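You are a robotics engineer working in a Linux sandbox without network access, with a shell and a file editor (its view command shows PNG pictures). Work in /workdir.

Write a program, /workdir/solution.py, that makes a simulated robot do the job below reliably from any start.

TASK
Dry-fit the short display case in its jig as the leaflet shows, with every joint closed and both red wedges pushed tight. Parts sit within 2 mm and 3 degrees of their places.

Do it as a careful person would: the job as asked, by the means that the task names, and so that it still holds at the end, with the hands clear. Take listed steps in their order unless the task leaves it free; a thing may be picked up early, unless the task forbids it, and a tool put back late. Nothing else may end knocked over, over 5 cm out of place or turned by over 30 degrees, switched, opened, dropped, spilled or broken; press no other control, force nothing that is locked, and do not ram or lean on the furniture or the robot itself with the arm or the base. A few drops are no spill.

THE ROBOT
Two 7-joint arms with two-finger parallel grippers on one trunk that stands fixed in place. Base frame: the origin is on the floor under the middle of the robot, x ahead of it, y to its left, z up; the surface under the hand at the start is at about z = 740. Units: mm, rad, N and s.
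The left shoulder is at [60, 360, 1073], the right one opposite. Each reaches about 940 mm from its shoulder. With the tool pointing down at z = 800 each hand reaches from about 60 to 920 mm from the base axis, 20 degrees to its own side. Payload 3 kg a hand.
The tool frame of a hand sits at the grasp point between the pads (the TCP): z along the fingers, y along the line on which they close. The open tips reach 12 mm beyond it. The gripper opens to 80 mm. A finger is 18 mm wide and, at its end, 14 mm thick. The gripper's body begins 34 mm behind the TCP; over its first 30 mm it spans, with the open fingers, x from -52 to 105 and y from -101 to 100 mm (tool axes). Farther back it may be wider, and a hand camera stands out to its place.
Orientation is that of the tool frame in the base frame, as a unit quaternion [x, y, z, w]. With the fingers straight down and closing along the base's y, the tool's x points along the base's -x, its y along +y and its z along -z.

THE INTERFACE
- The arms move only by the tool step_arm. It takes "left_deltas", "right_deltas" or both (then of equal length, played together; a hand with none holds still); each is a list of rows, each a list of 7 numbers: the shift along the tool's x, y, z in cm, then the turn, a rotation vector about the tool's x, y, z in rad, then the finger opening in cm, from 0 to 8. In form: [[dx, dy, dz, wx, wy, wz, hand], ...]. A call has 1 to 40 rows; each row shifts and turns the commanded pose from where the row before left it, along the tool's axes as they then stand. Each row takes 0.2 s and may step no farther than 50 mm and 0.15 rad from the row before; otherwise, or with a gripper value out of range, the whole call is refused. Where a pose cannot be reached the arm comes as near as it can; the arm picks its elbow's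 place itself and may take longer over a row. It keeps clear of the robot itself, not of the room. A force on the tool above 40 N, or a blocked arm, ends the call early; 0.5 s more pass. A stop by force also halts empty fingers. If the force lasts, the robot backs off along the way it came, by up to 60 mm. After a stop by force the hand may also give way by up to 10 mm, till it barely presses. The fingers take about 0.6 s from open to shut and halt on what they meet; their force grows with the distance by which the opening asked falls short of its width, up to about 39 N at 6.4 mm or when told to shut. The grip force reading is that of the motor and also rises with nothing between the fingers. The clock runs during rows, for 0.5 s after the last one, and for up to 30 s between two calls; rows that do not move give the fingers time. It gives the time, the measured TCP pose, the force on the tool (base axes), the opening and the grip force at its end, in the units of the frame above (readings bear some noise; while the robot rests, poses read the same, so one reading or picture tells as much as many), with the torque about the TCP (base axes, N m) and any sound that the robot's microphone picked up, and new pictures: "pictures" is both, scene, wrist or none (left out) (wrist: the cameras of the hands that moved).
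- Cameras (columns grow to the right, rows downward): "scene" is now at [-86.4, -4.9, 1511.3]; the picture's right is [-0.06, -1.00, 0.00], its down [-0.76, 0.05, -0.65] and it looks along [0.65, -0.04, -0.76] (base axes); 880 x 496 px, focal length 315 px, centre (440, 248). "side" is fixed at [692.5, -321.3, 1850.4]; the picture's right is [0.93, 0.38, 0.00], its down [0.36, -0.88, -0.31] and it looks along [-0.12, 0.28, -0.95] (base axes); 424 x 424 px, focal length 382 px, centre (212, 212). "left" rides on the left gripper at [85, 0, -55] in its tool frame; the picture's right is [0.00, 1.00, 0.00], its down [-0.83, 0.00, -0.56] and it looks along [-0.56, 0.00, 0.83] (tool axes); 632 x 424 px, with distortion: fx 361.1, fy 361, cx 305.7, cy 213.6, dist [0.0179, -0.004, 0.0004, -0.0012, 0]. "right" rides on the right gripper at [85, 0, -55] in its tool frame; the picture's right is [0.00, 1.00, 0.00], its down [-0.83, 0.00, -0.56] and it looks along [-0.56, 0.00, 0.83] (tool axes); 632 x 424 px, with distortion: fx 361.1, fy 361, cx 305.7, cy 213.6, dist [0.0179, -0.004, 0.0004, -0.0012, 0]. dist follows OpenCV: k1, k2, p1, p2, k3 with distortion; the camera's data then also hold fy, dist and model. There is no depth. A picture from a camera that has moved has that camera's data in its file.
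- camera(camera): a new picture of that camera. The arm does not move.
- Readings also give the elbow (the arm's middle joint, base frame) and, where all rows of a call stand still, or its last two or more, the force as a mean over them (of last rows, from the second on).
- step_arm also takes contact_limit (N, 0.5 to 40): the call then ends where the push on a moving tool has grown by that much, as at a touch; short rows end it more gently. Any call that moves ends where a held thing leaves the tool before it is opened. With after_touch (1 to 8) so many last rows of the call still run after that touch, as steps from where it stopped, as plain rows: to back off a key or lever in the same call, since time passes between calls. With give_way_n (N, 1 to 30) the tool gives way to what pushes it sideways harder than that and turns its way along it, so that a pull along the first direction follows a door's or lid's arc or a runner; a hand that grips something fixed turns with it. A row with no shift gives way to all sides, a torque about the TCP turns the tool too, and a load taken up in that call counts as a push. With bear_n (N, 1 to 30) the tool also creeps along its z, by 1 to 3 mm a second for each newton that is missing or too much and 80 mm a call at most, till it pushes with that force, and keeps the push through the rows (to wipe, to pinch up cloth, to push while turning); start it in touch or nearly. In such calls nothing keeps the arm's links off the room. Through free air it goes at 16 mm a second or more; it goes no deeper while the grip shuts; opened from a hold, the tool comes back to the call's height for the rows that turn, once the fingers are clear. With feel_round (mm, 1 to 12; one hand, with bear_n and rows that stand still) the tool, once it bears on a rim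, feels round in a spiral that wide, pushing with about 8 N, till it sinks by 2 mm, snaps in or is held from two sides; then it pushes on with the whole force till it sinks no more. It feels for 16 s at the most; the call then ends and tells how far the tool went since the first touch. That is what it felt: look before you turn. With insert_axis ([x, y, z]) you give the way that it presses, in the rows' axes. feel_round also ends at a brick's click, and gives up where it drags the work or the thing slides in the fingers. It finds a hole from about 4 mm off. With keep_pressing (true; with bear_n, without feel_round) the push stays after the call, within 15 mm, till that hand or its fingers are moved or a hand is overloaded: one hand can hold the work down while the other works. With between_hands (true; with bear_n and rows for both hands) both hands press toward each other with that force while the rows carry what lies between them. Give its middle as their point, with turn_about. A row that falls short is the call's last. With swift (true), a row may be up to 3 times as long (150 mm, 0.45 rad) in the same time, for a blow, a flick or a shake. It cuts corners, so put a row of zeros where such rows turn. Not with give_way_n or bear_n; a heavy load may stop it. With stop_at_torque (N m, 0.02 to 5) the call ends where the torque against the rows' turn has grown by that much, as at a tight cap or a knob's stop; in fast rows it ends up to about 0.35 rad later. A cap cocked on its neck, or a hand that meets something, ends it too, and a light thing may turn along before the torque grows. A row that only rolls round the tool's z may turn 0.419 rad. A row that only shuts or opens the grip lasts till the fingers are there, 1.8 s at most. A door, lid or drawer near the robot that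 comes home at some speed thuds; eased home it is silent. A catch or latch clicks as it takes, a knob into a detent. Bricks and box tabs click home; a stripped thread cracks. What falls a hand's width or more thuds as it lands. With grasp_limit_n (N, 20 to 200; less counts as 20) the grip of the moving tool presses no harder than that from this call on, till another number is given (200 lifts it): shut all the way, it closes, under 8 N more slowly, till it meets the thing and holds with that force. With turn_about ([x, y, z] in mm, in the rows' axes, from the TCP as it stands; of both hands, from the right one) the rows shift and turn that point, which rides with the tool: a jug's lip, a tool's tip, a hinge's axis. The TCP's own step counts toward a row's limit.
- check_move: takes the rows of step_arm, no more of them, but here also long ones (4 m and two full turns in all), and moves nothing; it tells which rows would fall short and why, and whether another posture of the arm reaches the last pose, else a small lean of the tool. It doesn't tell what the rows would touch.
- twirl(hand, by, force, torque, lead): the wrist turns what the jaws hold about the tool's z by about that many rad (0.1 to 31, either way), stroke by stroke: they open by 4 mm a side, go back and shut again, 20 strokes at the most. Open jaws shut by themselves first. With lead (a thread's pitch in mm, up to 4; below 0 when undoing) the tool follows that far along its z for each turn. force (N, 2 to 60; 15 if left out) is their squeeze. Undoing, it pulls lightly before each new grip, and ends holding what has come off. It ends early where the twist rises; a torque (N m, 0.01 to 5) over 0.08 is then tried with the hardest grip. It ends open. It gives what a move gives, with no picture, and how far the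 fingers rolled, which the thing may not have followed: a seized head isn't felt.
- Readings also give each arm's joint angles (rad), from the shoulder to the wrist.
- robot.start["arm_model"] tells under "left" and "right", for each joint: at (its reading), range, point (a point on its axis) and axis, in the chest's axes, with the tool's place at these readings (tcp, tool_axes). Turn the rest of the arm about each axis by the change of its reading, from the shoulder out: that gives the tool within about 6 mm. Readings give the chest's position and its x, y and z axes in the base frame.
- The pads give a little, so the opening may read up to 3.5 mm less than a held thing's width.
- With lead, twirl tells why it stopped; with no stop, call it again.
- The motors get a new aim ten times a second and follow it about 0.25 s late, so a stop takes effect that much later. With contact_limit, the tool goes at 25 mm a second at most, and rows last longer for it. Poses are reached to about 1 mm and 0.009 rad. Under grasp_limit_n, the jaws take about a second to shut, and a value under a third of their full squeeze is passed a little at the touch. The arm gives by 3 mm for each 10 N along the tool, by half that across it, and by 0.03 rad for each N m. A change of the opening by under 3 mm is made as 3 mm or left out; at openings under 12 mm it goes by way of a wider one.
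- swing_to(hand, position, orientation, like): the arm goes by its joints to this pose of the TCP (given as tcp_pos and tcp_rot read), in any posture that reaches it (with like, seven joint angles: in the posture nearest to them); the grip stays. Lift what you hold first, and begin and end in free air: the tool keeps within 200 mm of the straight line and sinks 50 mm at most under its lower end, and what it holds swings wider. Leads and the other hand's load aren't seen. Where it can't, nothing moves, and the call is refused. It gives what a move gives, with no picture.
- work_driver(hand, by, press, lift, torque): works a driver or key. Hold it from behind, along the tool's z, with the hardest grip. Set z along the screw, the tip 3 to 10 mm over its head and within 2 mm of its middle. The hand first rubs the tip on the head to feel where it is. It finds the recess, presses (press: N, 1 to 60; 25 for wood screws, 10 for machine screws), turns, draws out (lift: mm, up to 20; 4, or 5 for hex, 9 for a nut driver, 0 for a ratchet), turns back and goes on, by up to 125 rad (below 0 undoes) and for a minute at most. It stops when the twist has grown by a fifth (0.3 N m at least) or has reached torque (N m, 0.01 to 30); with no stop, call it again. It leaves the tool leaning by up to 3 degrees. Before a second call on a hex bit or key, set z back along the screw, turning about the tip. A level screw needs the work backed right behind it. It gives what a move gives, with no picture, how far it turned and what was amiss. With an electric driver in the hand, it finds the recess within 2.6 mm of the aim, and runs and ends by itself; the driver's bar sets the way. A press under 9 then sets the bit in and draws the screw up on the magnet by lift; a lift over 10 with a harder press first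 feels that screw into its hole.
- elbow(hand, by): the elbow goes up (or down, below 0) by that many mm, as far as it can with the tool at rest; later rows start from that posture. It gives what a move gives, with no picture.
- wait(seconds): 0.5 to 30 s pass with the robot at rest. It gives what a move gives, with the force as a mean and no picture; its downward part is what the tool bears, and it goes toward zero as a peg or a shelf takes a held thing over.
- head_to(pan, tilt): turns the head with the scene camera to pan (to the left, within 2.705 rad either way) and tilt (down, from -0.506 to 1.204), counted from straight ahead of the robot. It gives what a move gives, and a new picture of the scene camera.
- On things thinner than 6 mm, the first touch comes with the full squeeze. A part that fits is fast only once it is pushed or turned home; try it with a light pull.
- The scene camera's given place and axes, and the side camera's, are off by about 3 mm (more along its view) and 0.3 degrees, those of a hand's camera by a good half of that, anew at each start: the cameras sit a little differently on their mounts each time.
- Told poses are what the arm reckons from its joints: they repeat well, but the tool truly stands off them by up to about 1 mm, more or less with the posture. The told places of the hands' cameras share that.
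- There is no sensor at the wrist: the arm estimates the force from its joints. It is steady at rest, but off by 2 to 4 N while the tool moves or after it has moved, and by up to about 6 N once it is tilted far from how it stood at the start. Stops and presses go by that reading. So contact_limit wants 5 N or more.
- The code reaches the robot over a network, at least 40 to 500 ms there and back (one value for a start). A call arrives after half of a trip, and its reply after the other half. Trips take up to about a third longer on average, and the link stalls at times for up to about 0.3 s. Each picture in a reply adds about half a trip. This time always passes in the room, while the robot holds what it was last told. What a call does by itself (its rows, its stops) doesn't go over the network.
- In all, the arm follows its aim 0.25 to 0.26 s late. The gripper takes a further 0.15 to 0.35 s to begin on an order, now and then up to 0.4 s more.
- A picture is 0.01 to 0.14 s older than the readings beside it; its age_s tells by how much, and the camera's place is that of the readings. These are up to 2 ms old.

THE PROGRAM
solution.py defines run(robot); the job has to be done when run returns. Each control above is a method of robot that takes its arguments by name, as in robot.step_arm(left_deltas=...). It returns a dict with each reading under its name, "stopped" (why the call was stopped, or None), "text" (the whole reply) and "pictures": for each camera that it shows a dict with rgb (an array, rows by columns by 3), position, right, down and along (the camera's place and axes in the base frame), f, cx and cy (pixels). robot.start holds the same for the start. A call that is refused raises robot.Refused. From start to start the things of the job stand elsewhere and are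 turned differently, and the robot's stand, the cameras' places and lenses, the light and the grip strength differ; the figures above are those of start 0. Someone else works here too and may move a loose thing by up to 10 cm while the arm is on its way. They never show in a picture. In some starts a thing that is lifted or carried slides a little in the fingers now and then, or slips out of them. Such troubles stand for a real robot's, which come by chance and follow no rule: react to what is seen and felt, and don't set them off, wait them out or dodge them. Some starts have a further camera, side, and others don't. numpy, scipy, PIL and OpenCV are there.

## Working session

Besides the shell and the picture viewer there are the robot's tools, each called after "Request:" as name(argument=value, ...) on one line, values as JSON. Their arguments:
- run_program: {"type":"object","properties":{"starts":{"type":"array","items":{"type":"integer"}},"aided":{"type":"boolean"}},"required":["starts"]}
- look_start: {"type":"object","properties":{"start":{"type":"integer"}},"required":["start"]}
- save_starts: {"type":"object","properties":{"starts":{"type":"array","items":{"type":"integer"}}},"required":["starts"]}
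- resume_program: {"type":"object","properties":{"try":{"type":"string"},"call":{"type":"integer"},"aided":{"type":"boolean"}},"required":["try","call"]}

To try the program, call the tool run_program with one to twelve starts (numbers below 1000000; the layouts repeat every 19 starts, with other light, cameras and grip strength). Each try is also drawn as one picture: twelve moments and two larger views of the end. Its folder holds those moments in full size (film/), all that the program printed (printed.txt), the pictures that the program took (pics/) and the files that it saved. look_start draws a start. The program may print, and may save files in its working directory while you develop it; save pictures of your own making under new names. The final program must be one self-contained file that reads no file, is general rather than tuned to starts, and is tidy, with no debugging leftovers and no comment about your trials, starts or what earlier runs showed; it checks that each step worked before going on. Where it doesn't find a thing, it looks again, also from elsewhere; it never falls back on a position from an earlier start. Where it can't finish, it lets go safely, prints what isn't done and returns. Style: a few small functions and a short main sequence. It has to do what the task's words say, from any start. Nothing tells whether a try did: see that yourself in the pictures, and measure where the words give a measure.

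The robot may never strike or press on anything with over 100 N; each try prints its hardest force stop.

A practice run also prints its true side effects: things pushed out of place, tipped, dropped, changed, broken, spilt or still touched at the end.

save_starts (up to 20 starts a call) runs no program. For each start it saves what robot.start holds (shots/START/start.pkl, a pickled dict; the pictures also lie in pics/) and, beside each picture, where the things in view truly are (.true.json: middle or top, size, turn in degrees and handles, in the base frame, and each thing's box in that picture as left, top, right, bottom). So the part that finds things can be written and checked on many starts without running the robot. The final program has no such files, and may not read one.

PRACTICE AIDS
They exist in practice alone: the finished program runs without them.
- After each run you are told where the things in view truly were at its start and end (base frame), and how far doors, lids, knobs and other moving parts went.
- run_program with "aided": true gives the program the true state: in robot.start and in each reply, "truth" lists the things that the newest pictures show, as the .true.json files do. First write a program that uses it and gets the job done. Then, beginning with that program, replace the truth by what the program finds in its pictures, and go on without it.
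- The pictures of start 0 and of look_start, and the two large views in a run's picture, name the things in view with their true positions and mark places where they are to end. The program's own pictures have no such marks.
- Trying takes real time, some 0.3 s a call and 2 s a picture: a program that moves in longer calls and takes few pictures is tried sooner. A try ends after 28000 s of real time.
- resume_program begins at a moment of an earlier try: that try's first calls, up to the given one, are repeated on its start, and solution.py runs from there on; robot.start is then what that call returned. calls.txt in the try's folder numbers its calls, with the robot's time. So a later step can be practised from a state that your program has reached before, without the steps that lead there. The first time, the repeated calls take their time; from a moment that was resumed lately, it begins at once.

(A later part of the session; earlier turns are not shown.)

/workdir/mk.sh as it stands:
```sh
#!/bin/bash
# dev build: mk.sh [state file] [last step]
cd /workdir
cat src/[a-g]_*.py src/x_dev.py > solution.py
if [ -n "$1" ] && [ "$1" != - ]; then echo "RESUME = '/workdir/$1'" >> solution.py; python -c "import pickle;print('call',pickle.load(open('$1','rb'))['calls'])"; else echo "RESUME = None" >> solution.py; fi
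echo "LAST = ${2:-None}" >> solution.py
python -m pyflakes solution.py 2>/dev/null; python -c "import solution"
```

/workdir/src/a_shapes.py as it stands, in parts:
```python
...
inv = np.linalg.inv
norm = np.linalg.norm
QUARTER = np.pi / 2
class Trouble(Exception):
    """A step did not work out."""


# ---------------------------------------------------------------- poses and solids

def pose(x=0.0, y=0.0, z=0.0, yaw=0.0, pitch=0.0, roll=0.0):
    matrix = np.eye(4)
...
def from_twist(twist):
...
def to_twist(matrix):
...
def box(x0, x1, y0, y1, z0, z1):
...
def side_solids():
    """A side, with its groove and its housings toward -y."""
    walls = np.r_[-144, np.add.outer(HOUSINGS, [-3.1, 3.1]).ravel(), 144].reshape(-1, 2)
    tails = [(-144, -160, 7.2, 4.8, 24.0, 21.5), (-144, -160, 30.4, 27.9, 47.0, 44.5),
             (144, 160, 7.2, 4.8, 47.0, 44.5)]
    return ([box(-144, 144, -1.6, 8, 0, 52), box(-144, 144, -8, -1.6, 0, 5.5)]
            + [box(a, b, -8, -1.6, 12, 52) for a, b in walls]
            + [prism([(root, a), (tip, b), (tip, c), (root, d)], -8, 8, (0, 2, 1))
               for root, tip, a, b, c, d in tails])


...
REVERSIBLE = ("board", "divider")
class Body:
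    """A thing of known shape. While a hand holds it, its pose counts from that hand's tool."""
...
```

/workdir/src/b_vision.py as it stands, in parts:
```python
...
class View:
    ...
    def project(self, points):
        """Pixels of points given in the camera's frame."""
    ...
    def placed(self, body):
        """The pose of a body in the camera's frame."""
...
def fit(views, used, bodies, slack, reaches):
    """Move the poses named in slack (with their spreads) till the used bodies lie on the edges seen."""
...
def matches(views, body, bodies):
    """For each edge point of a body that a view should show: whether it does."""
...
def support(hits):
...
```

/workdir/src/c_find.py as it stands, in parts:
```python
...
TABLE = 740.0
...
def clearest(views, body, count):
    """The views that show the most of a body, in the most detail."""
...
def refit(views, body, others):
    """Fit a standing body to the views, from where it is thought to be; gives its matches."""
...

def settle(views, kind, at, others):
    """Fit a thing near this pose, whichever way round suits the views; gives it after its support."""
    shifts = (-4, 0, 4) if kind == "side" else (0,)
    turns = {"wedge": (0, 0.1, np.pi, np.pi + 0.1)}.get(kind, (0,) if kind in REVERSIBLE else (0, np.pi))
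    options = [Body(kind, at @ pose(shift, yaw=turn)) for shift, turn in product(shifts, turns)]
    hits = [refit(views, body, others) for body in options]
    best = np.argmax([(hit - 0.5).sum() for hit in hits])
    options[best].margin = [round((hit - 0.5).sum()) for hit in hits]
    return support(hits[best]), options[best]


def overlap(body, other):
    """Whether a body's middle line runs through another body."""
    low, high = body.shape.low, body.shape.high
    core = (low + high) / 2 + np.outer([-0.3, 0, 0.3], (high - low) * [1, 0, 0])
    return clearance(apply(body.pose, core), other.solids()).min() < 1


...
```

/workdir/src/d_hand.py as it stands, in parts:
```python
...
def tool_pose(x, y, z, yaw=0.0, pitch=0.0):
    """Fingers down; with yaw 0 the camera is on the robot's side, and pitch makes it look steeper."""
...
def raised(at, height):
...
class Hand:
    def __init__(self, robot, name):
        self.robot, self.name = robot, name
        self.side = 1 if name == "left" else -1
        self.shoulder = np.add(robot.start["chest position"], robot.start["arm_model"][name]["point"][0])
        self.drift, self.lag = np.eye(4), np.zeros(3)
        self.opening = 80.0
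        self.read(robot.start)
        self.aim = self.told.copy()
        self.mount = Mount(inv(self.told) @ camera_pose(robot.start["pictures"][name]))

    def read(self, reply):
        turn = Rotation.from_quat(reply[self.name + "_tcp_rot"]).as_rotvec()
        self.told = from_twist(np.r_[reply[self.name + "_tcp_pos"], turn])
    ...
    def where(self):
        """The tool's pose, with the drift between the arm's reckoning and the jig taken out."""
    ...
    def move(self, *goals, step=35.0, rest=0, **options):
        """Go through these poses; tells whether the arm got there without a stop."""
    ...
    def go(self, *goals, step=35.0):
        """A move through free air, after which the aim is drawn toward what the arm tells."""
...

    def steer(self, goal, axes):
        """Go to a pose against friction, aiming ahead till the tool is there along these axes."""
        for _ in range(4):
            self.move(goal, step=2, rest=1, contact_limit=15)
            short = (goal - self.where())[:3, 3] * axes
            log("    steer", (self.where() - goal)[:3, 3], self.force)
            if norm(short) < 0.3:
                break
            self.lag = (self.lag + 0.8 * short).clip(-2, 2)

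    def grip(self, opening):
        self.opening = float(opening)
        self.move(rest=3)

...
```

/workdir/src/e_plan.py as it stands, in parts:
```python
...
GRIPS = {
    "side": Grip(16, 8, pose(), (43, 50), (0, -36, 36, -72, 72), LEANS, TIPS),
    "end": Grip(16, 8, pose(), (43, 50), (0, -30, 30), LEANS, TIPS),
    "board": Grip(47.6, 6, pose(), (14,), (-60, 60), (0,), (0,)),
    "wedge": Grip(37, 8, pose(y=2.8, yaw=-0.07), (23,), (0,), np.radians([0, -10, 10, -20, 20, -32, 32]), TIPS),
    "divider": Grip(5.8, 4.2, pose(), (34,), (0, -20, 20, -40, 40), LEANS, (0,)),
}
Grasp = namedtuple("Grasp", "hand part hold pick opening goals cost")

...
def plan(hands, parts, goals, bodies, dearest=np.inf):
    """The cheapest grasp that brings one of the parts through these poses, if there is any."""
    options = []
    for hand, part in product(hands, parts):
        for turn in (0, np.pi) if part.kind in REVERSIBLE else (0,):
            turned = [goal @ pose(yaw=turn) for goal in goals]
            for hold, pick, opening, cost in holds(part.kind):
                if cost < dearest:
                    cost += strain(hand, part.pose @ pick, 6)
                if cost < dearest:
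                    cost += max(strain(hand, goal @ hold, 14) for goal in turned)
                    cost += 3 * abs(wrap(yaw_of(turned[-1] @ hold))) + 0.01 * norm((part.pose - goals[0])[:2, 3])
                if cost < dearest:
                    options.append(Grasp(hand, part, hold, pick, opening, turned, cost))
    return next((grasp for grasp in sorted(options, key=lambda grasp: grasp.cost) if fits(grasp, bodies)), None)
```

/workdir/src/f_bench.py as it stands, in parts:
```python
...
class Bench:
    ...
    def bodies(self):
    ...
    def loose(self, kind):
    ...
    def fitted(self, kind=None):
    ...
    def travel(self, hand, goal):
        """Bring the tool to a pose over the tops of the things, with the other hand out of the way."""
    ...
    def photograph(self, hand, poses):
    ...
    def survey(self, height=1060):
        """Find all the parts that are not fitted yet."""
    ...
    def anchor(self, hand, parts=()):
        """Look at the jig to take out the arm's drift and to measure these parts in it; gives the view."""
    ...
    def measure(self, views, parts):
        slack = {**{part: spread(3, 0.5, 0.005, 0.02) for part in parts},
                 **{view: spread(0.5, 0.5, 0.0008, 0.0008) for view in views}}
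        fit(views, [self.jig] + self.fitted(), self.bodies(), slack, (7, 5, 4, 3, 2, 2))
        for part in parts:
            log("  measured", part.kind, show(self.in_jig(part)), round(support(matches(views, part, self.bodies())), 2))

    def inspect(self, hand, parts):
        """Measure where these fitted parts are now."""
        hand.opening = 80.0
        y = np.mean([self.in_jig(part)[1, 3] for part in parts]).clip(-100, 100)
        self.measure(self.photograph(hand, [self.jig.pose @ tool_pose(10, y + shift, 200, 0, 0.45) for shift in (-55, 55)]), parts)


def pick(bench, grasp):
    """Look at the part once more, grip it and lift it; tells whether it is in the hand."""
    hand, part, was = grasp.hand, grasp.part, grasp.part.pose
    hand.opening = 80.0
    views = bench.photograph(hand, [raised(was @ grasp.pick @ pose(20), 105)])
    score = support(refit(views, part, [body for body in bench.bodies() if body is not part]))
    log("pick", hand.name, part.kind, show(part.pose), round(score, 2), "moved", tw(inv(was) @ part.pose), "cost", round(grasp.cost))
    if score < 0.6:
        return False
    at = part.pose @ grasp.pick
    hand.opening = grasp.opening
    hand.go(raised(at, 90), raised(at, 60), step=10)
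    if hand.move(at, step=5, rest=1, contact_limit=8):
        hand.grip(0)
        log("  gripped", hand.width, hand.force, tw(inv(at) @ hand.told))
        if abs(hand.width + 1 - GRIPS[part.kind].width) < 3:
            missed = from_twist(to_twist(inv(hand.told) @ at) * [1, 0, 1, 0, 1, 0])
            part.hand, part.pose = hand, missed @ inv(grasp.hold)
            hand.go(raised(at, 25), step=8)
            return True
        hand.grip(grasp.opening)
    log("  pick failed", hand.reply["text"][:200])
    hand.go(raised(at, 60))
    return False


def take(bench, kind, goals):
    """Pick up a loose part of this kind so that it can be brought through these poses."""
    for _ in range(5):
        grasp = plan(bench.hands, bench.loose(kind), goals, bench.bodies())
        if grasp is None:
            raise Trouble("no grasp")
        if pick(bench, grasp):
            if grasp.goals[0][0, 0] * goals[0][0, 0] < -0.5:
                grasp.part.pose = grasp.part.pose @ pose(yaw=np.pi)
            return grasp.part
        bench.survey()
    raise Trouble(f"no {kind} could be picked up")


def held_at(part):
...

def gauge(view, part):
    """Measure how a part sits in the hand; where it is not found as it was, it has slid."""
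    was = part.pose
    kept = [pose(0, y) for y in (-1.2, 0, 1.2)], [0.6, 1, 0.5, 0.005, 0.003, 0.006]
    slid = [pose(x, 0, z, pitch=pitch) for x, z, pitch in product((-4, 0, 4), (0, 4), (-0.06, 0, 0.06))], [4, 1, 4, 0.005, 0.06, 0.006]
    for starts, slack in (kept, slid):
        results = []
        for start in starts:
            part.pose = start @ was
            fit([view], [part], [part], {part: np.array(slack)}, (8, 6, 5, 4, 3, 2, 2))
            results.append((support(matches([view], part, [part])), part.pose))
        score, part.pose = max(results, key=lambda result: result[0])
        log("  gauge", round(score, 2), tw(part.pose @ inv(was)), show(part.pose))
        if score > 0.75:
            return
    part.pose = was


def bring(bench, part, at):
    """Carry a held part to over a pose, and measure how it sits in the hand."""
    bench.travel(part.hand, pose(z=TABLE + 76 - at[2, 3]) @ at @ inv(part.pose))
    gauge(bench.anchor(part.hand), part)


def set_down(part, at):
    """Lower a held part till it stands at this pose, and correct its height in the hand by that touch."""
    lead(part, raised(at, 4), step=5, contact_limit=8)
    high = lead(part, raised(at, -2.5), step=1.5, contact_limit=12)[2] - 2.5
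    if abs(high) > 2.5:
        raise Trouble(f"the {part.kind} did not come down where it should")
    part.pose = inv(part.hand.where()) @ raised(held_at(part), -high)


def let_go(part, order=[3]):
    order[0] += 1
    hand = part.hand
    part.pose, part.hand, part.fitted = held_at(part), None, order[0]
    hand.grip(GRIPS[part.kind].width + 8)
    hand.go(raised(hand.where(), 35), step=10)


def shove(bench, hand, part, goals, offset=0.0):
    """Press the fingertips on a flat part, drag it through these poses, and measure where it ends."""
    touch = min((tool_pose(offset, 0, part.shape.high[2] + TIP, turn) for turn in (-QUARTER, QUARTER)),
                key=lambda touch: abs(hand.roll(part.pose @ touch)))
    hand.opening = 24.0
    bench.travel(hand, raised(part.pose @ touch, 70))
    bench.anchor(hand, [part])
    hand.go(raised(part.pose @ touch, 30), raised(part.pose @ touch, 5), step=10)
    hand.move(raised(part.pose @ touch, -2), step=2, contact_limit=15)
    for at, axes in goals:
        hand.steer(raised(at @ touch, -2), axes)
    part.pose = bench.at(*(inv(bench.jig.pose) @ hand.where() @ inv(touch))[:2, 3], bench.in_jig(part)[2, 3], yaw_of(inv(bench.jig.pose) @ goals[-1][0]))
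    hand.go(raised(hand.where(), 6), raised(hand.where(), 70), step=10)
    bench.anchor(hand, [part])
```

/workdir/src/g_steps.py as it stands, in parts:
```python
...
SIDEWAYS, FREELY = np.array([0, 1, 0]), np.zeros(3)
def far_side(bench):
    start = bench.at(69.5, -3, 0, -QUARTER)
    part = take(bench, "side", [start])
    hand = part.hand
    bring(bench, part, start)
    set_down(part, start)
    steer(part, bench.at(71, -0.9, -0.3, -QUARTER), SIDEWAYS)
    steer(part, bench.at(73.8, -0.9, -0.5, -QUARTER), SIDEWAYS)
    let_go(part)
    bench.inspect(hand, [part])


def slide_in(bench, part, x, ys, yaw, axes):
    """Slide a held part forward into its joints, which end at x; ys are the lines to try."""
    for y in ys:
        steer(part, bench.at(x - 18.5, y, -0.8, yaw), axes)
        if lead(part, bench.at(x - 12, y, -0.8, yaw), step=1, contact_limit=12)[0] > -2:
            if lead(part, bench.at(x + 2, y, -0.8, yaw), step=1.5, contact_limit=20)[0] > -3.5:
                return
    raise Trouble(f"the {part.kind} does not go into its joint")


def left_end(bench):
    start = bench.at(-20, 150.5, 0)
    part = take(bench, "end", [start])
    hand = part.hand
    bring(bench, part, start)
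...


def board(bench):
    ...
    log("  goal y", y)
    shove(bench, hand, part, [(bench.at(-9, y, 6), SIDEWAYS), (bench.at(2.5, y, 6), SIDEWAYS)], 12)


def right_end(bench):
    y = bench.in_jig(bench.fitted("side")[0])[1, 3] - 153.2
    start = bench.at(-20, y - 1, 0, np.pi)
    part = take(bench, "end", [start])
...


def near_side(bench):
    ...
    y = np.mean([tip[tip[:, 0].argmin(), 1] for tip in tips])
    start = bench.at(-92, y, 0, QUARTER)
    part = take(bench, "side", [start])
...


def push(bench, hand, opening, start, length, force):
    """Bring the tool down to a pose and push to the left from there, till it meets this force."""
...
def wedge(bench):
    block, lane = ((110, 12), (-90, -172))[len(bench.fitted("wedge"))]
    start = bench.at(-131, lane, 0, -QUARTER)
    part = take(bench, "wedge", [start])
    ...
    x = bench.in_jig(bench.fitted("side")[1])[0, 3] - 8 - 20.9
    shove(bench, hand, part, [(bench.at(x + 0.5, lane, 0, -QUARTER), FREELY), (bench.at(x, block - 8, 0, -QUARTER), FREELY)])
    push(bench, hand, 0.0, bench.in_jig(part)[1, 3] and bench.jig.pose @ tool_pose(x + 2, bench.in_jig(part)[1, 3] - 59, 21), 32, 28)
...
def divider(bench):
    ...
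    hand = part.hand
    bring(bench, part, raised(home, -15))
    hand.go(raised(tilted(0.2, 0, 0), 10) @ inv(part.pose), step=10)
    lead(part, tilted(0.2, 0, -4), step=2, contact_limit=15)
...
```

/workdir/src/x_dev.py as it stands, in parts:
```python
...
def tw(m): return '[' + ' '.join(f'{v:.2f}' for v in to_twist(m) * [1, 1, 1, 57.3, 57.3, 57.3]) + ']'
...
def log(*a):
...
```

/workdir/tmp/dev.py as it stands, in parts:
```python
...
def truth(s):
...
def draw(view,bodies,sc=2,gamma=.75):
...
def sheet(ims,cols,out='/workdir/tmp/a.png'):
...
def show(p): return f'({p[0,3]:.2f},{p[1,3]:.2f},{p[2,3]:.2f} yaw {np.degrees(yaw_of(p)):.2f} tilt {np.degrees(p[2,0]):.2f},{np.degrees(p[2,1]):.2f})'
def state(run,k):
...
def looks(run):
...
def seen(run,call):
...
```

```bash
cd /workdir; python - <<'E'
p='src/d_hand.py'; s=open(p).read()
a=s.index('    def steer('); b=s.index('    def grip(')
s=s[:a]+'''    def steer(self, goals, axes):
        """Slide through poses; after each, aim ahead by what friction holds the tool back along these axes."""
        for goal in goals:
            if not self.move(goal, step=2, rest=1, contact_limit=15):
                return False
            log("    steer", (self.where() - goal)[:3, 3], self.force)
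            self.lag = (self.lag + 0.7 * (goal - self.where())[:3, 3] * axes).clip(-2, 2)
        return True

'''+s[b:]
s=s.replace('''                self.aim = self.told.copy()
                return False
''','''                self.aim = self.told.copy()
                if "left the tool" in self.reply["text"]:
                    raise Slipped(f"a part slipped out of the {self.name} hand")
                return False
''')
open(p,'w').write(s)
p='src/a_shapes.py'; s=open(p).read()
s=s.replace('''    """A step did not work out."""
''','''    """A step did not work out."""


class Slipped(Trouble):
    """A part has left the hand."""
''')
open(p,'w').write(s)
p='src/f_bench.py'; s=open(p).read()
a=s.index('def pick('); 
s=s[:a]+'''def pick(bench, grasp):
    """Look at the part once more, grip it and lift it; tells whether it is in the hand."""
    hand, part, was = grasp.hand, grasp.part, grasp.part.pose
    hand.opening = 80.0
    views = bench.photograph(hand, [raised(was @ grasp.pick @ pose(20), 105)])
    score = support(refit(views, part, [body for body in bench.bodies() if body is not part]))
    log("pick", hand.name, part.kind, show(part.pose), round(score, 2), "moved", tw(inv(was) @ part.pose), "cost", round(grasp.cost))
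    if score < 0.6:
        return False
    at = part.pose @ grasp.pick
    hand.opening = grasp.opening
    hand.go(raised(at, 90), raised(at, 60), step=10)
    if hand.move(at, step=5, rest=1, contact_limit=8):
        hand.grip(0)
        log("  gripped", hand.width, hand.force, tw(inv(at) @ hand.told))
        if abs(hand.width + 1 - GRIPS[part.kind].width) < 3:
            missed = from_twist(to_twist(inv(hand.told) @ at) * [1, 0, 1, 0, 1, 0])
            part.stood = part.pose
            part.hand, part.pose = hand, missed @ inv(grasp.hold)
            if grasp.turned:
                part.pose = part.pose @ pose(yaw=np.pi)
            hand.go(raised(at, 25), step=8)
            return True
        hand.grip(grasp.opening)
    log("  pick failed", hand.reply["text"][:200])
    hand.go(raised(at, 60))
    return False


def fetch(bench, kind, goals):
    """Pick up a loose part that can be brought through these poses, and hold it over the first."""
    for _ in range(6):
        grasp = plan(bench.hands, bench.loose(kind), goals, bench.bodies())
        if grasp is None:
            raise Trouble("no grasp")
        hand, part = grasp.hand, grasp.part
        try:
            if pick(bench, grasp):
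                bench.travel(hand, pose(z=TABLE + 76 - goals[0][2, 3]) @ goals[0] @ inv(part.pose))
                gauge(bench.anchor(hand), part)
                return part
            bench.survey()
        except Slipped:
            log("SLIPPED", kind, show(held_at(part)), "stood", show(part.stood), hand.width)
            far = norm((held_at(part) - part.stood)[:2, 3])
            part.hand, part.pose = None, part.stood
            hand.grip(grasp.opening)
            hand.go(raised(hand.where(), 40))
            if far > 10:
                bench.survey()
    raise Trouble(f"no {kind} could be picked up")


def held_at(part):
    return part.hand.where() @ part.pose


def lead(part, *goals, **options):
    """Move a held part through these poses; gives how far it ends from the last, in the base's axes."""
    ok = part.hand.move(*[goal @ inv(part.pose) for goal in goals], rest=1, **options)
    log("  lead", ok, (held_at(part) - goals[-1])[:3, 3], tw(inv(goals[-1]) @ held_at(part)).split(" ", 3)[3], part.hand.force)
    return (held_at(part) - goals[-1])[:3, 3]


def steer(part, goals, axes):
    return part.hand.steer([goal @ inv(part.pose) for goal in goals], axes)


'''+s[s.index('def gauge('):s.index('def bring(')]+s[s.index('def set_down('):]
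s=s.replace('''    for at, axes in goals:
        hand.steer(raised(at @ touch, -2), axes)
''','''    hand.steer([raised(at @ touch, -2) for at in goals], axes)
''').replace("goals[-1][0]))","goals[-1]))").replace("def shove(bench, hand, part, goals, offset=0.0)","def shove(bench, hand, part, goals, axes, offset=0.0)")
s=s.replace('''        fit(views, [self.jig] + self.fitted(), self.bodies(), slack, (7, 5, 4, 3, 2, 2))
''','''        fit(views, [self.jig] + self.fitted(), self.bodies(), slack, (7, 5, 4, 3, 2, 2))
        for part in parts:
            if part.kind in ("board", "wedge"):
                was, results = part.pose, []
                for shift in (0, -4, -8, 4):
                    part.pose = was @ pose(shift)
                    fit(views, [part], self.bodies(), {part: slack[part]}, (6, 4, 2))
                    results.append((support(matches(views, part, self.bodies())), part.pose))
                part.pose = max(results, key=lambda result: result[0])[1]
''')
open(p,'w').write(s)
p='src/e_plan.py'; s=open(p).read()
s=s.replace('"hand part hold pick opening goals cost"','"hand part hold pick opening goals turned cost"').replace("opening, turned, cost))","opening, turned, bool(turn), cost))")
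open(p,'w').write(s)
p='src/g_steps.py'; s=open(p).read()
s=s.replace('''    hand = part.hand
    bring(bench, part, start)
''','''    hand = part.hand
''').replace("take(bench","fetch(bench").replace("    bring(bench, part, raised(home, -15))\n","").replace('fetch(bench, "divider", [home])','fetch(bench, "divider", [home])')
s=s.replace('''    steer(part, bench.at(71, -0.9, -0.3, -QUARTER), SIDEWAYS)
    steer(part, bench.at(73.8, -0.9, -0.5, -QUARTER), SIDEWAYS)
''','''    steer(part, [bench.at(x, -1.2, -0.3, -QUARTER) for x in (71, 74)], SIDEWAYS)
''')
s=s.replace('''        steer(part, bench.at(x - 18.5, y, -0.8, yaw), axes)
''','''        steer(part, [bench.at(x - back, y, -0.8, yaw) for back in (26, 22, 18)], axes)
''').replace("bench.at(-20, 150.5, 0)","bench.at(-27, 150.5, 0)").replace("bench.at(-20, y - 1, 0, np.pi)","bench.at(-27, y - 1, 0, np.pi)").replace("bench.at(-92, y, 0, QUARTER)","bench.at(-97, y, 0, QUARTER)")
s=s.replace('''    let_go(part)
    bench.inspect(hand, bench.fitted())
''','''    let_go(part)
    push(bench, hand, 0.0, bench.jig.pose @ tool_pose(68, -182, 28), 14, 12)
    bench.inspect(hand, bench.fitted())
''')
s=s.replace("[(bench.at(-9, y, 6), SIDEWAYS), (bench.at(2.5, y, 6), SIDEWAYS)], 12)","[bench.at(x, y, 6) for x in (-17, -12, -7.5, -2.5, 2.5)], SIDEWAYS, 12)")
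s=s.replace("[(bench.at(x + 0.5, lane, 0, -QUARTER), FREELY), (bench.at(x, block - 8, 0, -QUARTER), FREELY)])","[bench.at(x + 0.5, lane, 0, -QUARTER), bench.at(x, block - 8, 0, -QUARTER)], FREELY)")
open(p,'w').write(s)
E
./mk.sh runs/015_start0/state1.pkl
```

```text
call 39
```

Request:
resume_program(try="015_start0", call=39)

```text
start 0: the program ran to its end; ended at 766 s after 331 calls; force stops 0; side effects: none; picture: runs/017_start0/film.png
truly, at the start (base frame, mm): grooved cherry side middle [683.0, 10.0, 766.0], turned -90.0 degrees; grooved cherry side middle [730.0, 99.0, 766.0], turned 91.0 degrees; cherry end piece middle [494.0, 235.0, 766.0], turned 88.0 degrees; red wedge middle [684.0, -254.0, 752.0], turned 79.0 degrees; cherry end piece middle [521.0, -242.0, 766.0], turned -95.0 degrees; red wedge middle [743.0, -370.0, 752.0], turned 157.0 degrees; walnut back board middle [552.0, 496.0, 759.0], turned -98.0 degrees; walnut back board middle [541.0, 419.0, 759.0], turned -98.0 degrees; walnut back board middle [530.0, 342.0, 759.0], turned -98.0 degrees; walnut back board middle [725.0, 472.0, 759.0], turned -98.0 degrees; walnut back board middle [714.0, 395.0, 759.0], turned -98.0 degrees; walnut back board middle [703.0, 317.0, 759.0], turned -98.0 degrees; short maple divider middle [520.0, -304.0, 769.0], turned -99.0 degrees; short maple divider middle [516.0, -334.0, 769.0], turned -99.0 degrees; short maple divider middle [511.0, -364.0, 769.0], turned -99.0 degrees; short maple divider middle [507.0, -393.0, 769.0], turned -99.0 degrees
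truly, at the end (base frame, mm): grooved cherry side middle [612.0, 10.0, 778.0], turned -90.0 degrees; grooved cherry side middle [468.0, 11.0, 778.0], turned 90.0 degrees; cherry end piece middle [540.0, 163.0, 778.0], turned 90.0 degrees; red wedge middle [684.0, -254.0, 752.0], turned 79.0 degrees; cherry end piece middle [540.0, -142.0, 778.0], turned -90.0 degrees; red wedge middle [743.0, -370.0, 752.0], turned 157.0 degrees; walnut back board middle [541.0, -61.0, 761.0], turned -90.0 degrees; walnut back board middle [541.0, 34.0, 761.0], turned -90.0 degrees; walnut back board middle [541.0, 130.0, 761.0], turned -90.0 degrees; walnut back board middle [541.0, -110.0, 761.0], turned -90.0 degrees; walnut back board middle [541.0, -13.0, 761.0], turned -90.0 degrees; walnut back board middle [541.0, 82.0, 761.0], turned -90.0 degrees; short maple divider middle [520.0, -304.0, 769.0], turned -99.0 degrees; short maple divider middle [516.0, -334.0, 769.0], turned -99.0 degrees; short maple divider middle [511.0, -364.0, 769.0], turned -99.0 degrees; short maple divider middle [507.0, -393.0, 769.0], turned -99.0 degrees
TROUBLE 12 no grasp
```

```bash
cd /workdir; grep -v -e anchor -e gauge -e "==" -e gripped -e pick runs/017_start0/log.txt | cut -c1-130 | awk '/goal y/{n++} !(n>1 && n<6 && /lead|steer/)' | head -230
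```

```text
c49   lead True [-0.16 -0.19 -0.45] 0.02 0.09 0.10] [-0.4 -0.2 -1.3]
c50   lead True [ 0.24 -0.09  3.05] 0.02 0.09 0.18] [-0.9 -0.8  4.7]
c51     steer [-0.38 -0.05  0.1 ] [-0.6  0.  -0.6]
c52     steer [-1.88  0.25 -0.1 ] [-7.5 -0.5  2.3]
c58   measured side (72.30,-0.21,-0.34 yaw -89.97 tilt -0.03,0.03) 0.83
c58 took 30 s real, t = 117.8
c68   lead True [0.57 0.1  0.39] 0.01 -0.28 -0.13] [-0.8 -0.5  0.2]
c69   lead True [ 1.   -0.4   2.08] 0.01 -0.05 -0.13] [ 0.3 -1.3  5. ]
c70     steer [ 0.96 -0.5   0.9 ] [-0.4 -2.1  3.3]
c71     steer [-0.64 -0.6   0.8 ] [-2.9 -4.   2.9]
c72     steer [-0.84 -0.4   0.8 ] [-2.2 -3.6  3.6]
c73   lead True [ 0.35 -0.58  0.7 ] -0.11 -0.39 -0.13] [-0.6 -4.5  1.8]
c74   lead True [-1.43 -0.59  0.7 ] 0.01 -0.28 -0.13] [-7.5 -4.   2.9]
c81   STOP stopped in row 9 (left hand): the force on the tool changed by as much as was asked; the commanded pose now lies on the
c81   push True [-0.26  1.69  1.32] [ 0.  -1.4  2.2]
c86   measured side (71.52,0.42,-0.35 yaw -90.22 tilt -0.03,0.03) 0.83
c86   measured end (0.53,152.26,-0.18 yaw -0.16 tilt 0.23,-0.05) 0.88
c86 took 41 s real, t = 172.8
c93   STOP stopped in row 4 (left hand): the held thing left the tool; the commanded pose is now the measured one
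c93 SLIPPED board (529.66,342.13,850.52 yaw -8.02 tilt -0.29,0.11) stood (530.27,341.80,755.26 yaw -8.07 tilt -0.06,-0.00) 0.0
c122 found [('w', np.float64(0.54)), ('w', np.float64(0.54)), ('d', np.float64(0.84))] 19 [[-156, 263, -90, 483, -86, 483], [192, 
c132   lead True [-0.05 -0.05 -0.7 ] 0.03 0.20 -0.31] [-0.8 -0.9  1.9]
c133   lead True [0.09 0.26 1.8 ] -0.09 -0.38 -0.08] [-0.3 -0.8  6.4]
c135   goal y 119.92022470381656
c137   measured board (-34.96,119.17,5.79 yaw 0.54 tilt 0.31,-0.09) 0.93
c140     steer [-0.07 -0.35  2.63] [-1.5 -3.5  6.3]
c141     steer [ 0.53 -0.05  2.53] [-2.1 -1.7  5.4]
c142     steer [-0.27  0.15  2.63] [-3.  -1.7  6.3]
c143     steer [-0.17 -0.25  2.63] [-4.5 -1.3  5.1]
c144     steer [-1.07 -0.15  2.43] [-5.1 -1.6  6.7]
c146   measured board (0.77,119.99,5.80 yaw -0.18 tilt 0.01,0.01) 1.0
c146 took 104 s real, t = 302.2
c155   lead True [-0.32 -0.16  0.24] -0.20 0.00 -0.33] [-0.8 -1.   2.2]
c156   lead True [ 0.33 -0.24  2.59] -0.20 -0.23 -0.22] [-1.1 -0.6  7.5]
c158   goal y 72.12022470381656
c160   measured board (-23.37,70.14,5.57 yaw -0.08 tilt 0.15,0.08) 0.98
c169   measured board (1.13,72.74,6.31 yaw -0.26 tilt -0.00,-0.32) 0.99
c169 took 29 s real, t = 346.1
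c181   goal y 24.320224703816564
c183   measured board (-24.50,22.49,5.40 yaw -0.22 tilt 0.13,0.10) 0.99
c192   measured board (0.49,24.33,5.46 yaw 0.21 tilt 0.11,-0.06) 0.92
c192 took 34 s real, t = 390.7
c204   goal y -23.47977529618342
c206   measured board (-25.08,-24.63,5.35 yaw 0.20 tilt 0.32,0.17) 0.99
c215   measured board (0.87,-22.78,5.99 yaw -0.05 tilt 0.02,-0.27) 0.99
c215 took 29 s real, t = 435.4
c227   goal y -71.27977529618343
c229   measured board (-24.52,-73.46,5.26 yaw -0.30 tilt 0.27,0.22) 0.98
c238   measured board (0.57,-70.43,5.66 yaw -0.03 tilt 0.02,-0.17) 0.98
c238 took 33 s real, t = 482.0
c250   goal y -119.07977529618344
c252   measured board (-23.61,-120.49,5.24 yaw 0.87 tilt 0.26,0.19) 0.99
c255     steer [ 0.23 -0.49  1.83] [-3.3 -1.6  4.5]
c256     steer [-0.27 -0.19  1.83] [-2.8 -1.4  5.1]
c257     steer [-0.57 -0.09  1.73] [-3.1 -1.5  5.2]
c258     steer [-0.77 -0.19  1.73] [-2.1 -0.8  4.2]
c259     steer [-0.97  0.01  1.73] [-4.5 -1.2  4.7]
c261   measured board (-0.34,-119.59,4.95 yaw 0.08 tilt 0.05,0.15) 0.99
c261 took 32 s real, t = 529.0
c270   lead True [ 0.34 -0.37  0.04] -0.08 -0.03 0.29] [ 1.3 -0.4  2.3]
c271   lead True [ 0.74 -0.46  1.74] 0.03 -0.03 0.29] [-1.2  0.2  5.6]
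c272     steer [ 0.06 -0.63  1.1 ] [-1.8 -0.7  5.4]
c273     steer [-0.44  0.37  1.  ] [ 0.4 -2.6  3.6]
c274     steer [ 0.16 -0.03  1.1 ] [ 0.3 -3.   4.3]
c275   lead True [ 0.11 -0.35  0.89] 0.03 0.20 0.29] [-1.7 -0.2  6.3]
c276   lead True [-2.29  0.25  0.99] -0.09 0.20 0.40] [-7.5  0.8  5.4]
c282   measured end (0.44,152.34,-0.22 yaw -0.12 tilt 0.22,0.01) 0.92
c282   measured end (0.69,-152.25,0.04 yaw -179.49 tilt -0.17,-0.08) 0.88
c282   measured side (72.46,0.47,-0.42 yaw -89.95 tilt -0.06,0.14) 0.86
c282 took 29 s real, t = 566.7
c309 found [('w', np.float64(0.6)), ('d', np.float64(0.8))] 19 [[-74, 482, -62, 482, -180, 234]]
c337 found [('w', np.float64(0.58)), ('w', np.float64(0.51)), ('d', np.float64(0.83))] 19 [[-90, 486, -72, 486, -212, 248]]
c347   lead True [-0.    0.2   0.39] 0.16 0.08 -0.14] [-0.6 -2.8  1.3]
c348   lead True [-0.17  0.27  2.79] 0.24 0.00 0.02] [-2.1 -1.1  9.2]
c349     steer [-0.66  0.38  0.9 ] [-0.7 -2.1  3.4]
c350     steer [ 0.34 -0.22  1.  ] [-2.  -1.1  2.2]
c351     steer [-0.46  0.38  1.  ] [-1.6 -0.9  1. ]
c352   lead True [-0.2  -0.19  0.9 ] 0.16 0.08 -0.14] [-1.8 -1.1  0.7]
c353   lead True [-1.87 -0.12  1.  ] 0.24 0.00 -0.14] [-6.6 -1.8  2.6]
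c359   measured side (72.63,0.58,-0.50 yaw -89.93 tilt -0.12,0.20) 0.85
c359   measured side (-71.88,-0.39,-0.05 yaw 90.01 tilt -0.01,0.30) 0.88
c359   measured end (0.56,152.41,-0.19 yaw -0.08 tilt 0.22,0.04) 0.87
c359   measured end (0.55,-152.23,-0.06 yaw -179.48 tilt -0.13,-0.07) 0.92
c359 took 133 s real, t = 742.2
c365   STOP stopped in row 15 (right hand): the force on the tool changed by as much as was asked; the commanded pose now lies on 
c365   push True [ 0.95  5.75 -0.23] [-0.9 -1.7  0.5]
c370   measured side (72.65,0.61,-0.31 yaw -89.99 tilt -0.03,0.27) 0.83
c370   measured side (-71.88,0.57,-0.14 yaw 89.98 tilt 0.01,0.28) 0.9
c370   measured end (0.60,152.54,-0.25 yaw -0.15 tilt 0.21,0.05) 0.86
c370   measured end (0.47,-151.21,-0.16 yaw -179.89 tilt -0.10,-0.07) 0.89
c370 took 17 s real, t = 766.2
c370 TROUBLE no grasp
```

```bash
cd /workdir; grep -e pick -e gripped -e gauge runs/017_start0/log.txt | cut -c1-170 | sed -n '7,12p;28,50p'; cat > tmp/t6.py <<'E'
exec(open('/workdir/tmp/dev.py').read())
run='017_start0'; L=looks(run); print(list(L))
M,B=state(run,12)
for b in B[2:]:
    if not b.fitted and b.kind=='wedge': print(show(b.pose))
ks=[k for k in L if 283<=k<=287 or 310<=k<=314]
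ims=[]
for k in ks:
    v,B=seen(run,k); ims.append(draw(v,B,1))
sheet(ims,2)
E
python tmp/t6.py
```

```text
c88 pick left board (530.27,341.80,755.26 yaw -8.07 tilt -0.06,-0.00) 0.98 moved [0.64 -0.01 -0.32 0.01 0.02 -0.07] cost 26
c91   gripped 46.5 [-1.1 -1.6  2.6] [0.21 0.25 0.12 -0.13 -0.16 -0.04]
c97 pick left board (529.09,342.49,755.21 yaw -8.27 tilt -0.06,-0.00) 0.58 moved [-1.26 0.52 -0.05 0.00 0.00 -0.20] cost 26
c125 pick left board (513.51,344.80,755.53 yaw -8.30 tilt -0.03,-0.02) 0.97 moved [0.71 -0.12 -0.13 -0.00 0.01 0.02] cost 26
c128   gripped 46.5 [ 0.2 -1.   2.9] [0.18 0.21 0.06 0.09 -0.04 0.31]
c131   gauge 1.0 [-0.35 0.20 -0.35 -0.02 0.03 0.09] (-60.51,0.11,13.66 yaw 0.09 tilt 0.07,-0.02)
c263 pick left end (521.03,-241.83,740.13 yaw 175.42 tilt 0.04,0.01) 0.93 moved [-0.67 0.18 0.47 -0.00 -0.03 0.02] cost 1
c266   gripped 15.7 [-2.1 -0.9  2.9] [-0.22 0.24 0.03 -0.13 -0.04 0.01]
c269   gauge 0.98 [-0.01 0.06 0.24 0.01 -0.02 -0.01] (0.22,0.06,43.21 yaw 179.99 tilt -0.01,-0.01)
c284 pick left side (730.52,99.07,740.25 yaw 90.55 tilt 0.04,-0.42) 0.59 moved [0.15 -0.56 0.18 -0.13 -0.04 0.02] cost 15
c312 pick left side (730.33,99.37,740.08 yaw 90.51 tilt 0.05,-0.40) 0.59 moved [0.24 -0.40 0.03 -0.16 -0.07 -0.01] cost 15
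c340 pick left side (729.97,99.31,740.10 yaw 90.49 tilt 0.08,-0.23) 0.85 moved [0.27 -0.27 0.12 -0.00 -0.08 -0.04] cost 15
c343   gripped 15.7 [ 0.8 -1.   2.8] [-0.03 -0.36 -0.40 0.23 0.08 0.17]
c346   gauge 0.53 [-0.27 0.06 0.43 -0.19 -0.03 -0.15] (-0.33,0.23,50.83 yaw 179.85 tilt 0.11,0.19)
c346   gauge 0.53 [-0.40 0.04 0.59 -0.24 -0.16 -0.14] (-0.58,0.26,50.99 yaw 179.86 tilt 0.24,0.24)
[42, 48, 56, 58, 61, 67, 78, 84, 86, 88, 97, 99, 101, 103, 105, 107, 109, 112, 114, 116, 118, 120, 122, 125, 131, 137, 146, 148, 154, 160, 169, 171, 177, 183, 192, 194, 200, 206, 215, 217, 223, 229, 238, 240, 246, 252, 261, 263, 269, 280, 282, 284, 286, 288, 290, 292, 294, 296, 299, 301, 303, 305, 307, 309, 312, 314, 316, 318, 320, 322, 324, 327, 329, 331, 333, 335, 337, 340, 346, 357, 359, 362, 368, 370]
(738.66,-374.64,739.79 yaw -31.46 tilt -0.00,-0.00)
(682.16,-253.88,740.01 yaw 76.06 tilt -0.00,-0.01)
```

View /workdir/tmp/a.png

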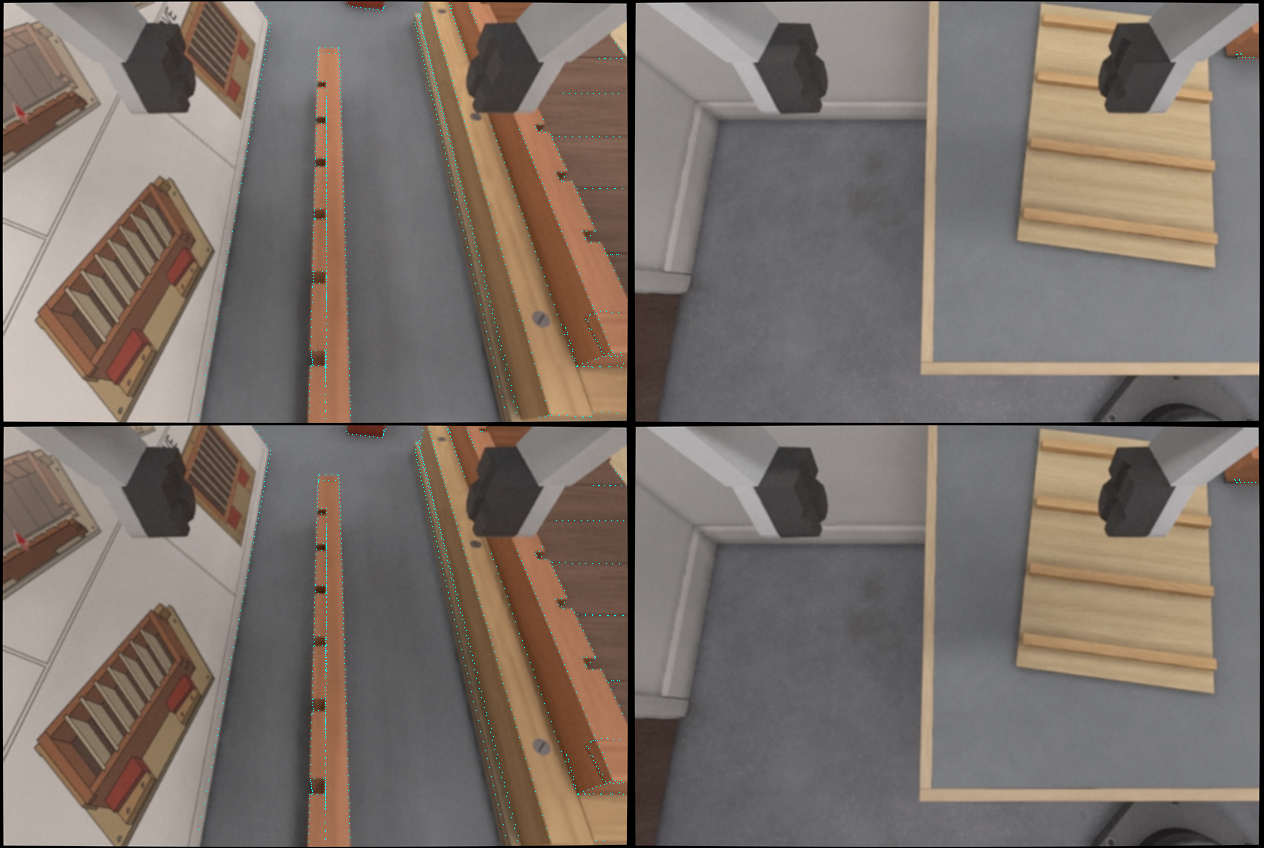

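```bash
cd /workdir; python - <<'E'
p='src/a_shapes.py'; s=open(p).read()
s=s.replace("box(-144, 144, -8, -1.6, 0, 5.5)]","box(-144, 144, -8, 0, 0, 5.5)]").replace("[box(a, b, -8, -1.6, 12, 52) for a, b in walls]","[box(a, b, -8, 0, 12, 52) for a, b in walls]")
open(p,'w').write(s)
E
cat > tmp/t6.py <<'E'
exec(open('/workdir/tmp/dev.py').read())
run='017_start0'; L=looks(run)
M,B=state(run,12)
V=[seen(run,k)[0] for k in L if 314<=k<=337]
ims=[]
T=[b for b in truth(0) if b.kind=='wedge']
for t in T:
    vs=clearest(V,t,4)
    w=min([b for b in B if b.kind=='wedge'],key=lambda b:norm(b.pose[:2,3]-t.pose[:2,3]))
    hit=refit(vs,t,[]); print(show(t.pose),support(hit),len(hit), 'was',show(w.pose),support(matches(vs,w,[w])))
    for v in vs[:4]:
        im=draw(v,[t],3)[::-1,::-1]; c=(v.project(v.placed(t)[:3,3])*3).astype(int)
        im=np.pad(im,((200,200),(200,200),(0,0))); ims.append(im[c[1]+20:c[1]+340,c[0]+40:c[0]+360][::-1,::-1])
sheet(ims,4)
E
python tmp/t6.py
```

```text
(684.07,-254.10,739.73 yaw 79.11 tilt -0.02,-0.07) 0.9840764331210191 314 was (682.16,-253.88,740.01 yaw 76.06 tilt -0.00,-0.01) 0.526984126984127
(742.59,-370.30,739.57 yaw 156.47 tilt -0.02,-0.04) 0.9685314685314685 286 was (738.66,-374.64,739.79 yaw -31.46 tilt -0.00,-0.00) 0.5667870036101083
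```

View /workdir/tmp/a.png

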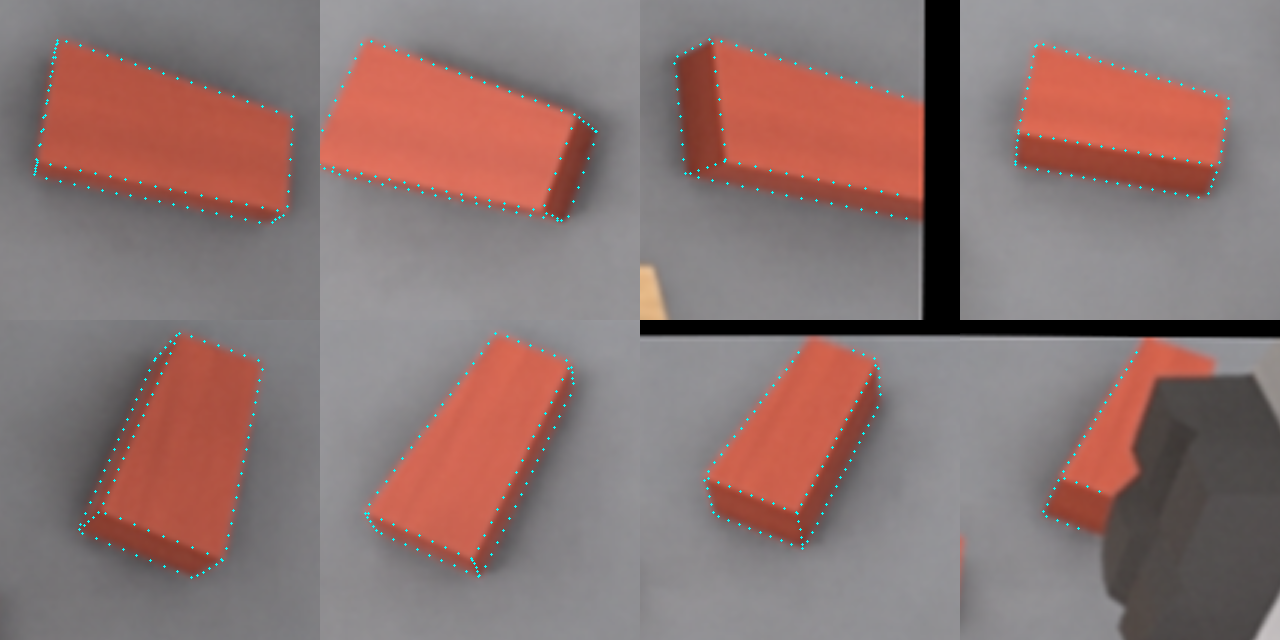

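```bash
cd /workdir; python - <<'E'
p='src/c_find.py'; s=open(p).read()
a=s.index('def settle('); b=s.index('def overlap(')
s=s[:a]+'''def settle(views, kind, at, others):
    """Fit a thing near this pose, whichever way round suits the views; gives it after its support."""
    results = []
    for x, y in ((0, 0), (-5, 0), (5, 0), (0, -5), (0, 5), (-5, 5), (5, 5), (-5, -5), (5, -5)):
        for turn in (0,) if kind in REVERSIBLE else (0, np.pi):
            body = Body(kind, at @ pose(x, y, 0, turn) @ inv(GRIPS[kind].line) if kind == "wedge" else at @ pose(x, y, 0, turn))
            hits = refit(views, body, others)
            results.append(((hits - 0.5).sum(), support(hits), body))
        _, score, best = max(results, key=lambda result: result[0])
        if score > 0.9 or score < 0.3 or (score > 0.8 and len(results) >= 6):
            break
    best.margin = sorted([round(r[0]) for r in results if np.dot(r[2].pose[0, :2], best.pose[0, :2]) * k > 0])[-1] if 0 else [max([round(r[0]) for r in results if np.dot(r[2].pose[0, :2], best.pose[0, :2]) * k > 0] + [0]) for k in (1, -1)]
    return score, best


'''+s[b:]
open(p,'w').write(s)
p='src/g_steps.py'; s=open(p).read()
s=s.replace("bench.at(-131, lane","bench.at(-136, lane")
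open(p,'w').write(s)
E
cat tmp/t2.py
```

```text
exec(open('/workdir/tmp/dev.py').read())
ims=[]
for s in map(int,sys.argv[1:]):
    V=survey_views(s,9); views=V['left']+V['right']; t=time.time(); T=truth(s)
    known=find(views,'jig',1,[]); print(s,'jig',show(known[0].pose),round(known[0].score,2),round(time.time()-t,1))
    calibrate(views,known[0]); print('   cal',show(known[0].pose),[to_twist(inv(V[h][0].mount.told)@V[h][0].mount.pose)*[1,1,1,1e3,1e3,1e3] for h in V],np.std([to_twist(inv(v.told)@v.pose)*[1,1,1,1e3,1e3,1e3] for v in views],0),round(time.time()-t,1))
    known.append(find_leaflet(views,known[0])); print('   leaflet',show(known[1].pose),round(time.time()-t,1))
    for kind in ('side','end','wedge','board','divider'):
        f=find(views,kind,LOOKS[kind].count,known); known+=f; res=[]
        for b in f:
            o=min((o for o in T if o.kind==kind),key=lambda o:norm(o.pose[:2,3]-b.pose[:2,3])); d=norm(o.pose[:2,3]-b.pose[:2,3])
            a=np.degrees(wrap(yaw_of(o.pose)-yaw_of(b.pose)))
            if kind in('board','divider'): a=(a+90)%180-90
            res.append(f'{d:.0f}/{a:.0f}[{b.score:.2f}]{b.margin if kind in ("side","end") else ""}')
        print('   ',kind,len(f),*res,round(time.time()-t,1))
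    pickle.dump([(b.kind,b.pose) for b in known],open(f'tmp/world{s}.pkl','wb'))
    Image.fromarray(np.hstack([draw(V['left'][5],known,1)])).save(f'tmp/w{s}.png')
```

```bash
cd /workdir; sed -i 's/if kind in ("side","end") else/if kind in ("side","end","wedge") else/' tmp/t2.py; (OMP_NUM_THREADS=1 python tmp/t2.py 1 2 3 5 6 7 9 12 14 15 16 17 > tmp/o1.txt 2>&1 &); ./mk.sh runs/017_start0/state12.pkl
```

```text
call 370
```

Request:
resume_program(try="017_start0", call=370)

```text
start 0: the program ran to its end; ended at 965 s after 91 calls; force stops 1, the hardest at 40 N; side effects: none; picture: runs/018_start0/film.png
truly, at the start (base frame, mm): grooved cherry side middle [683.0, 10.0, 766.0], turned -90.0 degrees; grooved cherry side middle [730.0, 99.0, 766.0], turned 91.0 degrees; cherry end piece middle [494.0, 235.0, 766.0], turned 88.0 degrees; red wedge middle [684.0, -254.0, 752.0], turned 79.0 degrees; cherry end piece middle [521.0, -242.0, 766.0], turned -95.0 degrees; red wedge middle [743.0, -370.0, 752.0], turned 157.0 degrees; walnut back board middle [552.0, 496.0, 759.0], turned -98.0 degrees; walnut back board middle [541.0, 419.0, 759.0], turned -98.0 degrees; walnut back board middle [530.0, 342.0, 759.0], turned -98.0 degrees; walnut back board middle [725.0, 472.0, 759.0], turned -98.0 degrees; walnut back board middle [714.0, 395.0, 759.0], turned -98.0 degrees; walnut back board middle [703.0, 317.0, 759.0], turned -98.0 degrees; short maple divider middle [520.0, -304.0, 769.0], turned -99.0 degrees; short maple divider middle [516.0, -334.0, 769.0], turned -99.0 degrees; short maple divider middle [511.0, -364.0, 769.0], turned -99.0 degrees; short maple divider middle [507.0, -393.0, 769.0], turned -99.0 degrees
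truly, at the end (base frame, mm): grooved cherry side middle [612.0, 6.0, 778.0], turned -90.0 degrees; grooved cherry side middle [730.0, 99.0, 766.0], turned 91.0 degrees; cherry end piece middle [540.0, 161.0, 778.0], turned 88.0 degrees; red wedge middle [684.0, -254.0, 752.0], turned 79.0 degrees; cherry end piece middle [521.0, -242.0, 766.0], turned -95.0 degrees; red wedge middle [439.0, 68.0, 764.0], turned -92.0 degrees; walnut back board middle [552.0, 496.0, 759.0], turned -98.0 degrees; walnut back board middle [541.0, 419.0, 759.0], turned -98.0 degrees; walnut back board middle [506.0, 130.0, 761.0], turned -92.0 degrees; walnut back board middle [725.0, 472.0, 759.0], turned -98.0 degrees; walnut back board middle [714.0, 395.0, 759.0], turned -98.0 degrees; walnut back board middle [703.0, 317.0, 759.0], turned -98.0 degrees; short maple divider middle [520.0, -304.0, 769.0], turned -99.0 degrees; short maple divider middle [516.0, -334.0, 769.0], turned -99.0 degrees; short maple divider middle [511.0, -364.0, 769.0], turned -99.0 degrees; short maple divider middle [507.0, -393.0, 769.0], turned -99.0 degrees
TROUBLE 13 no grasp
```

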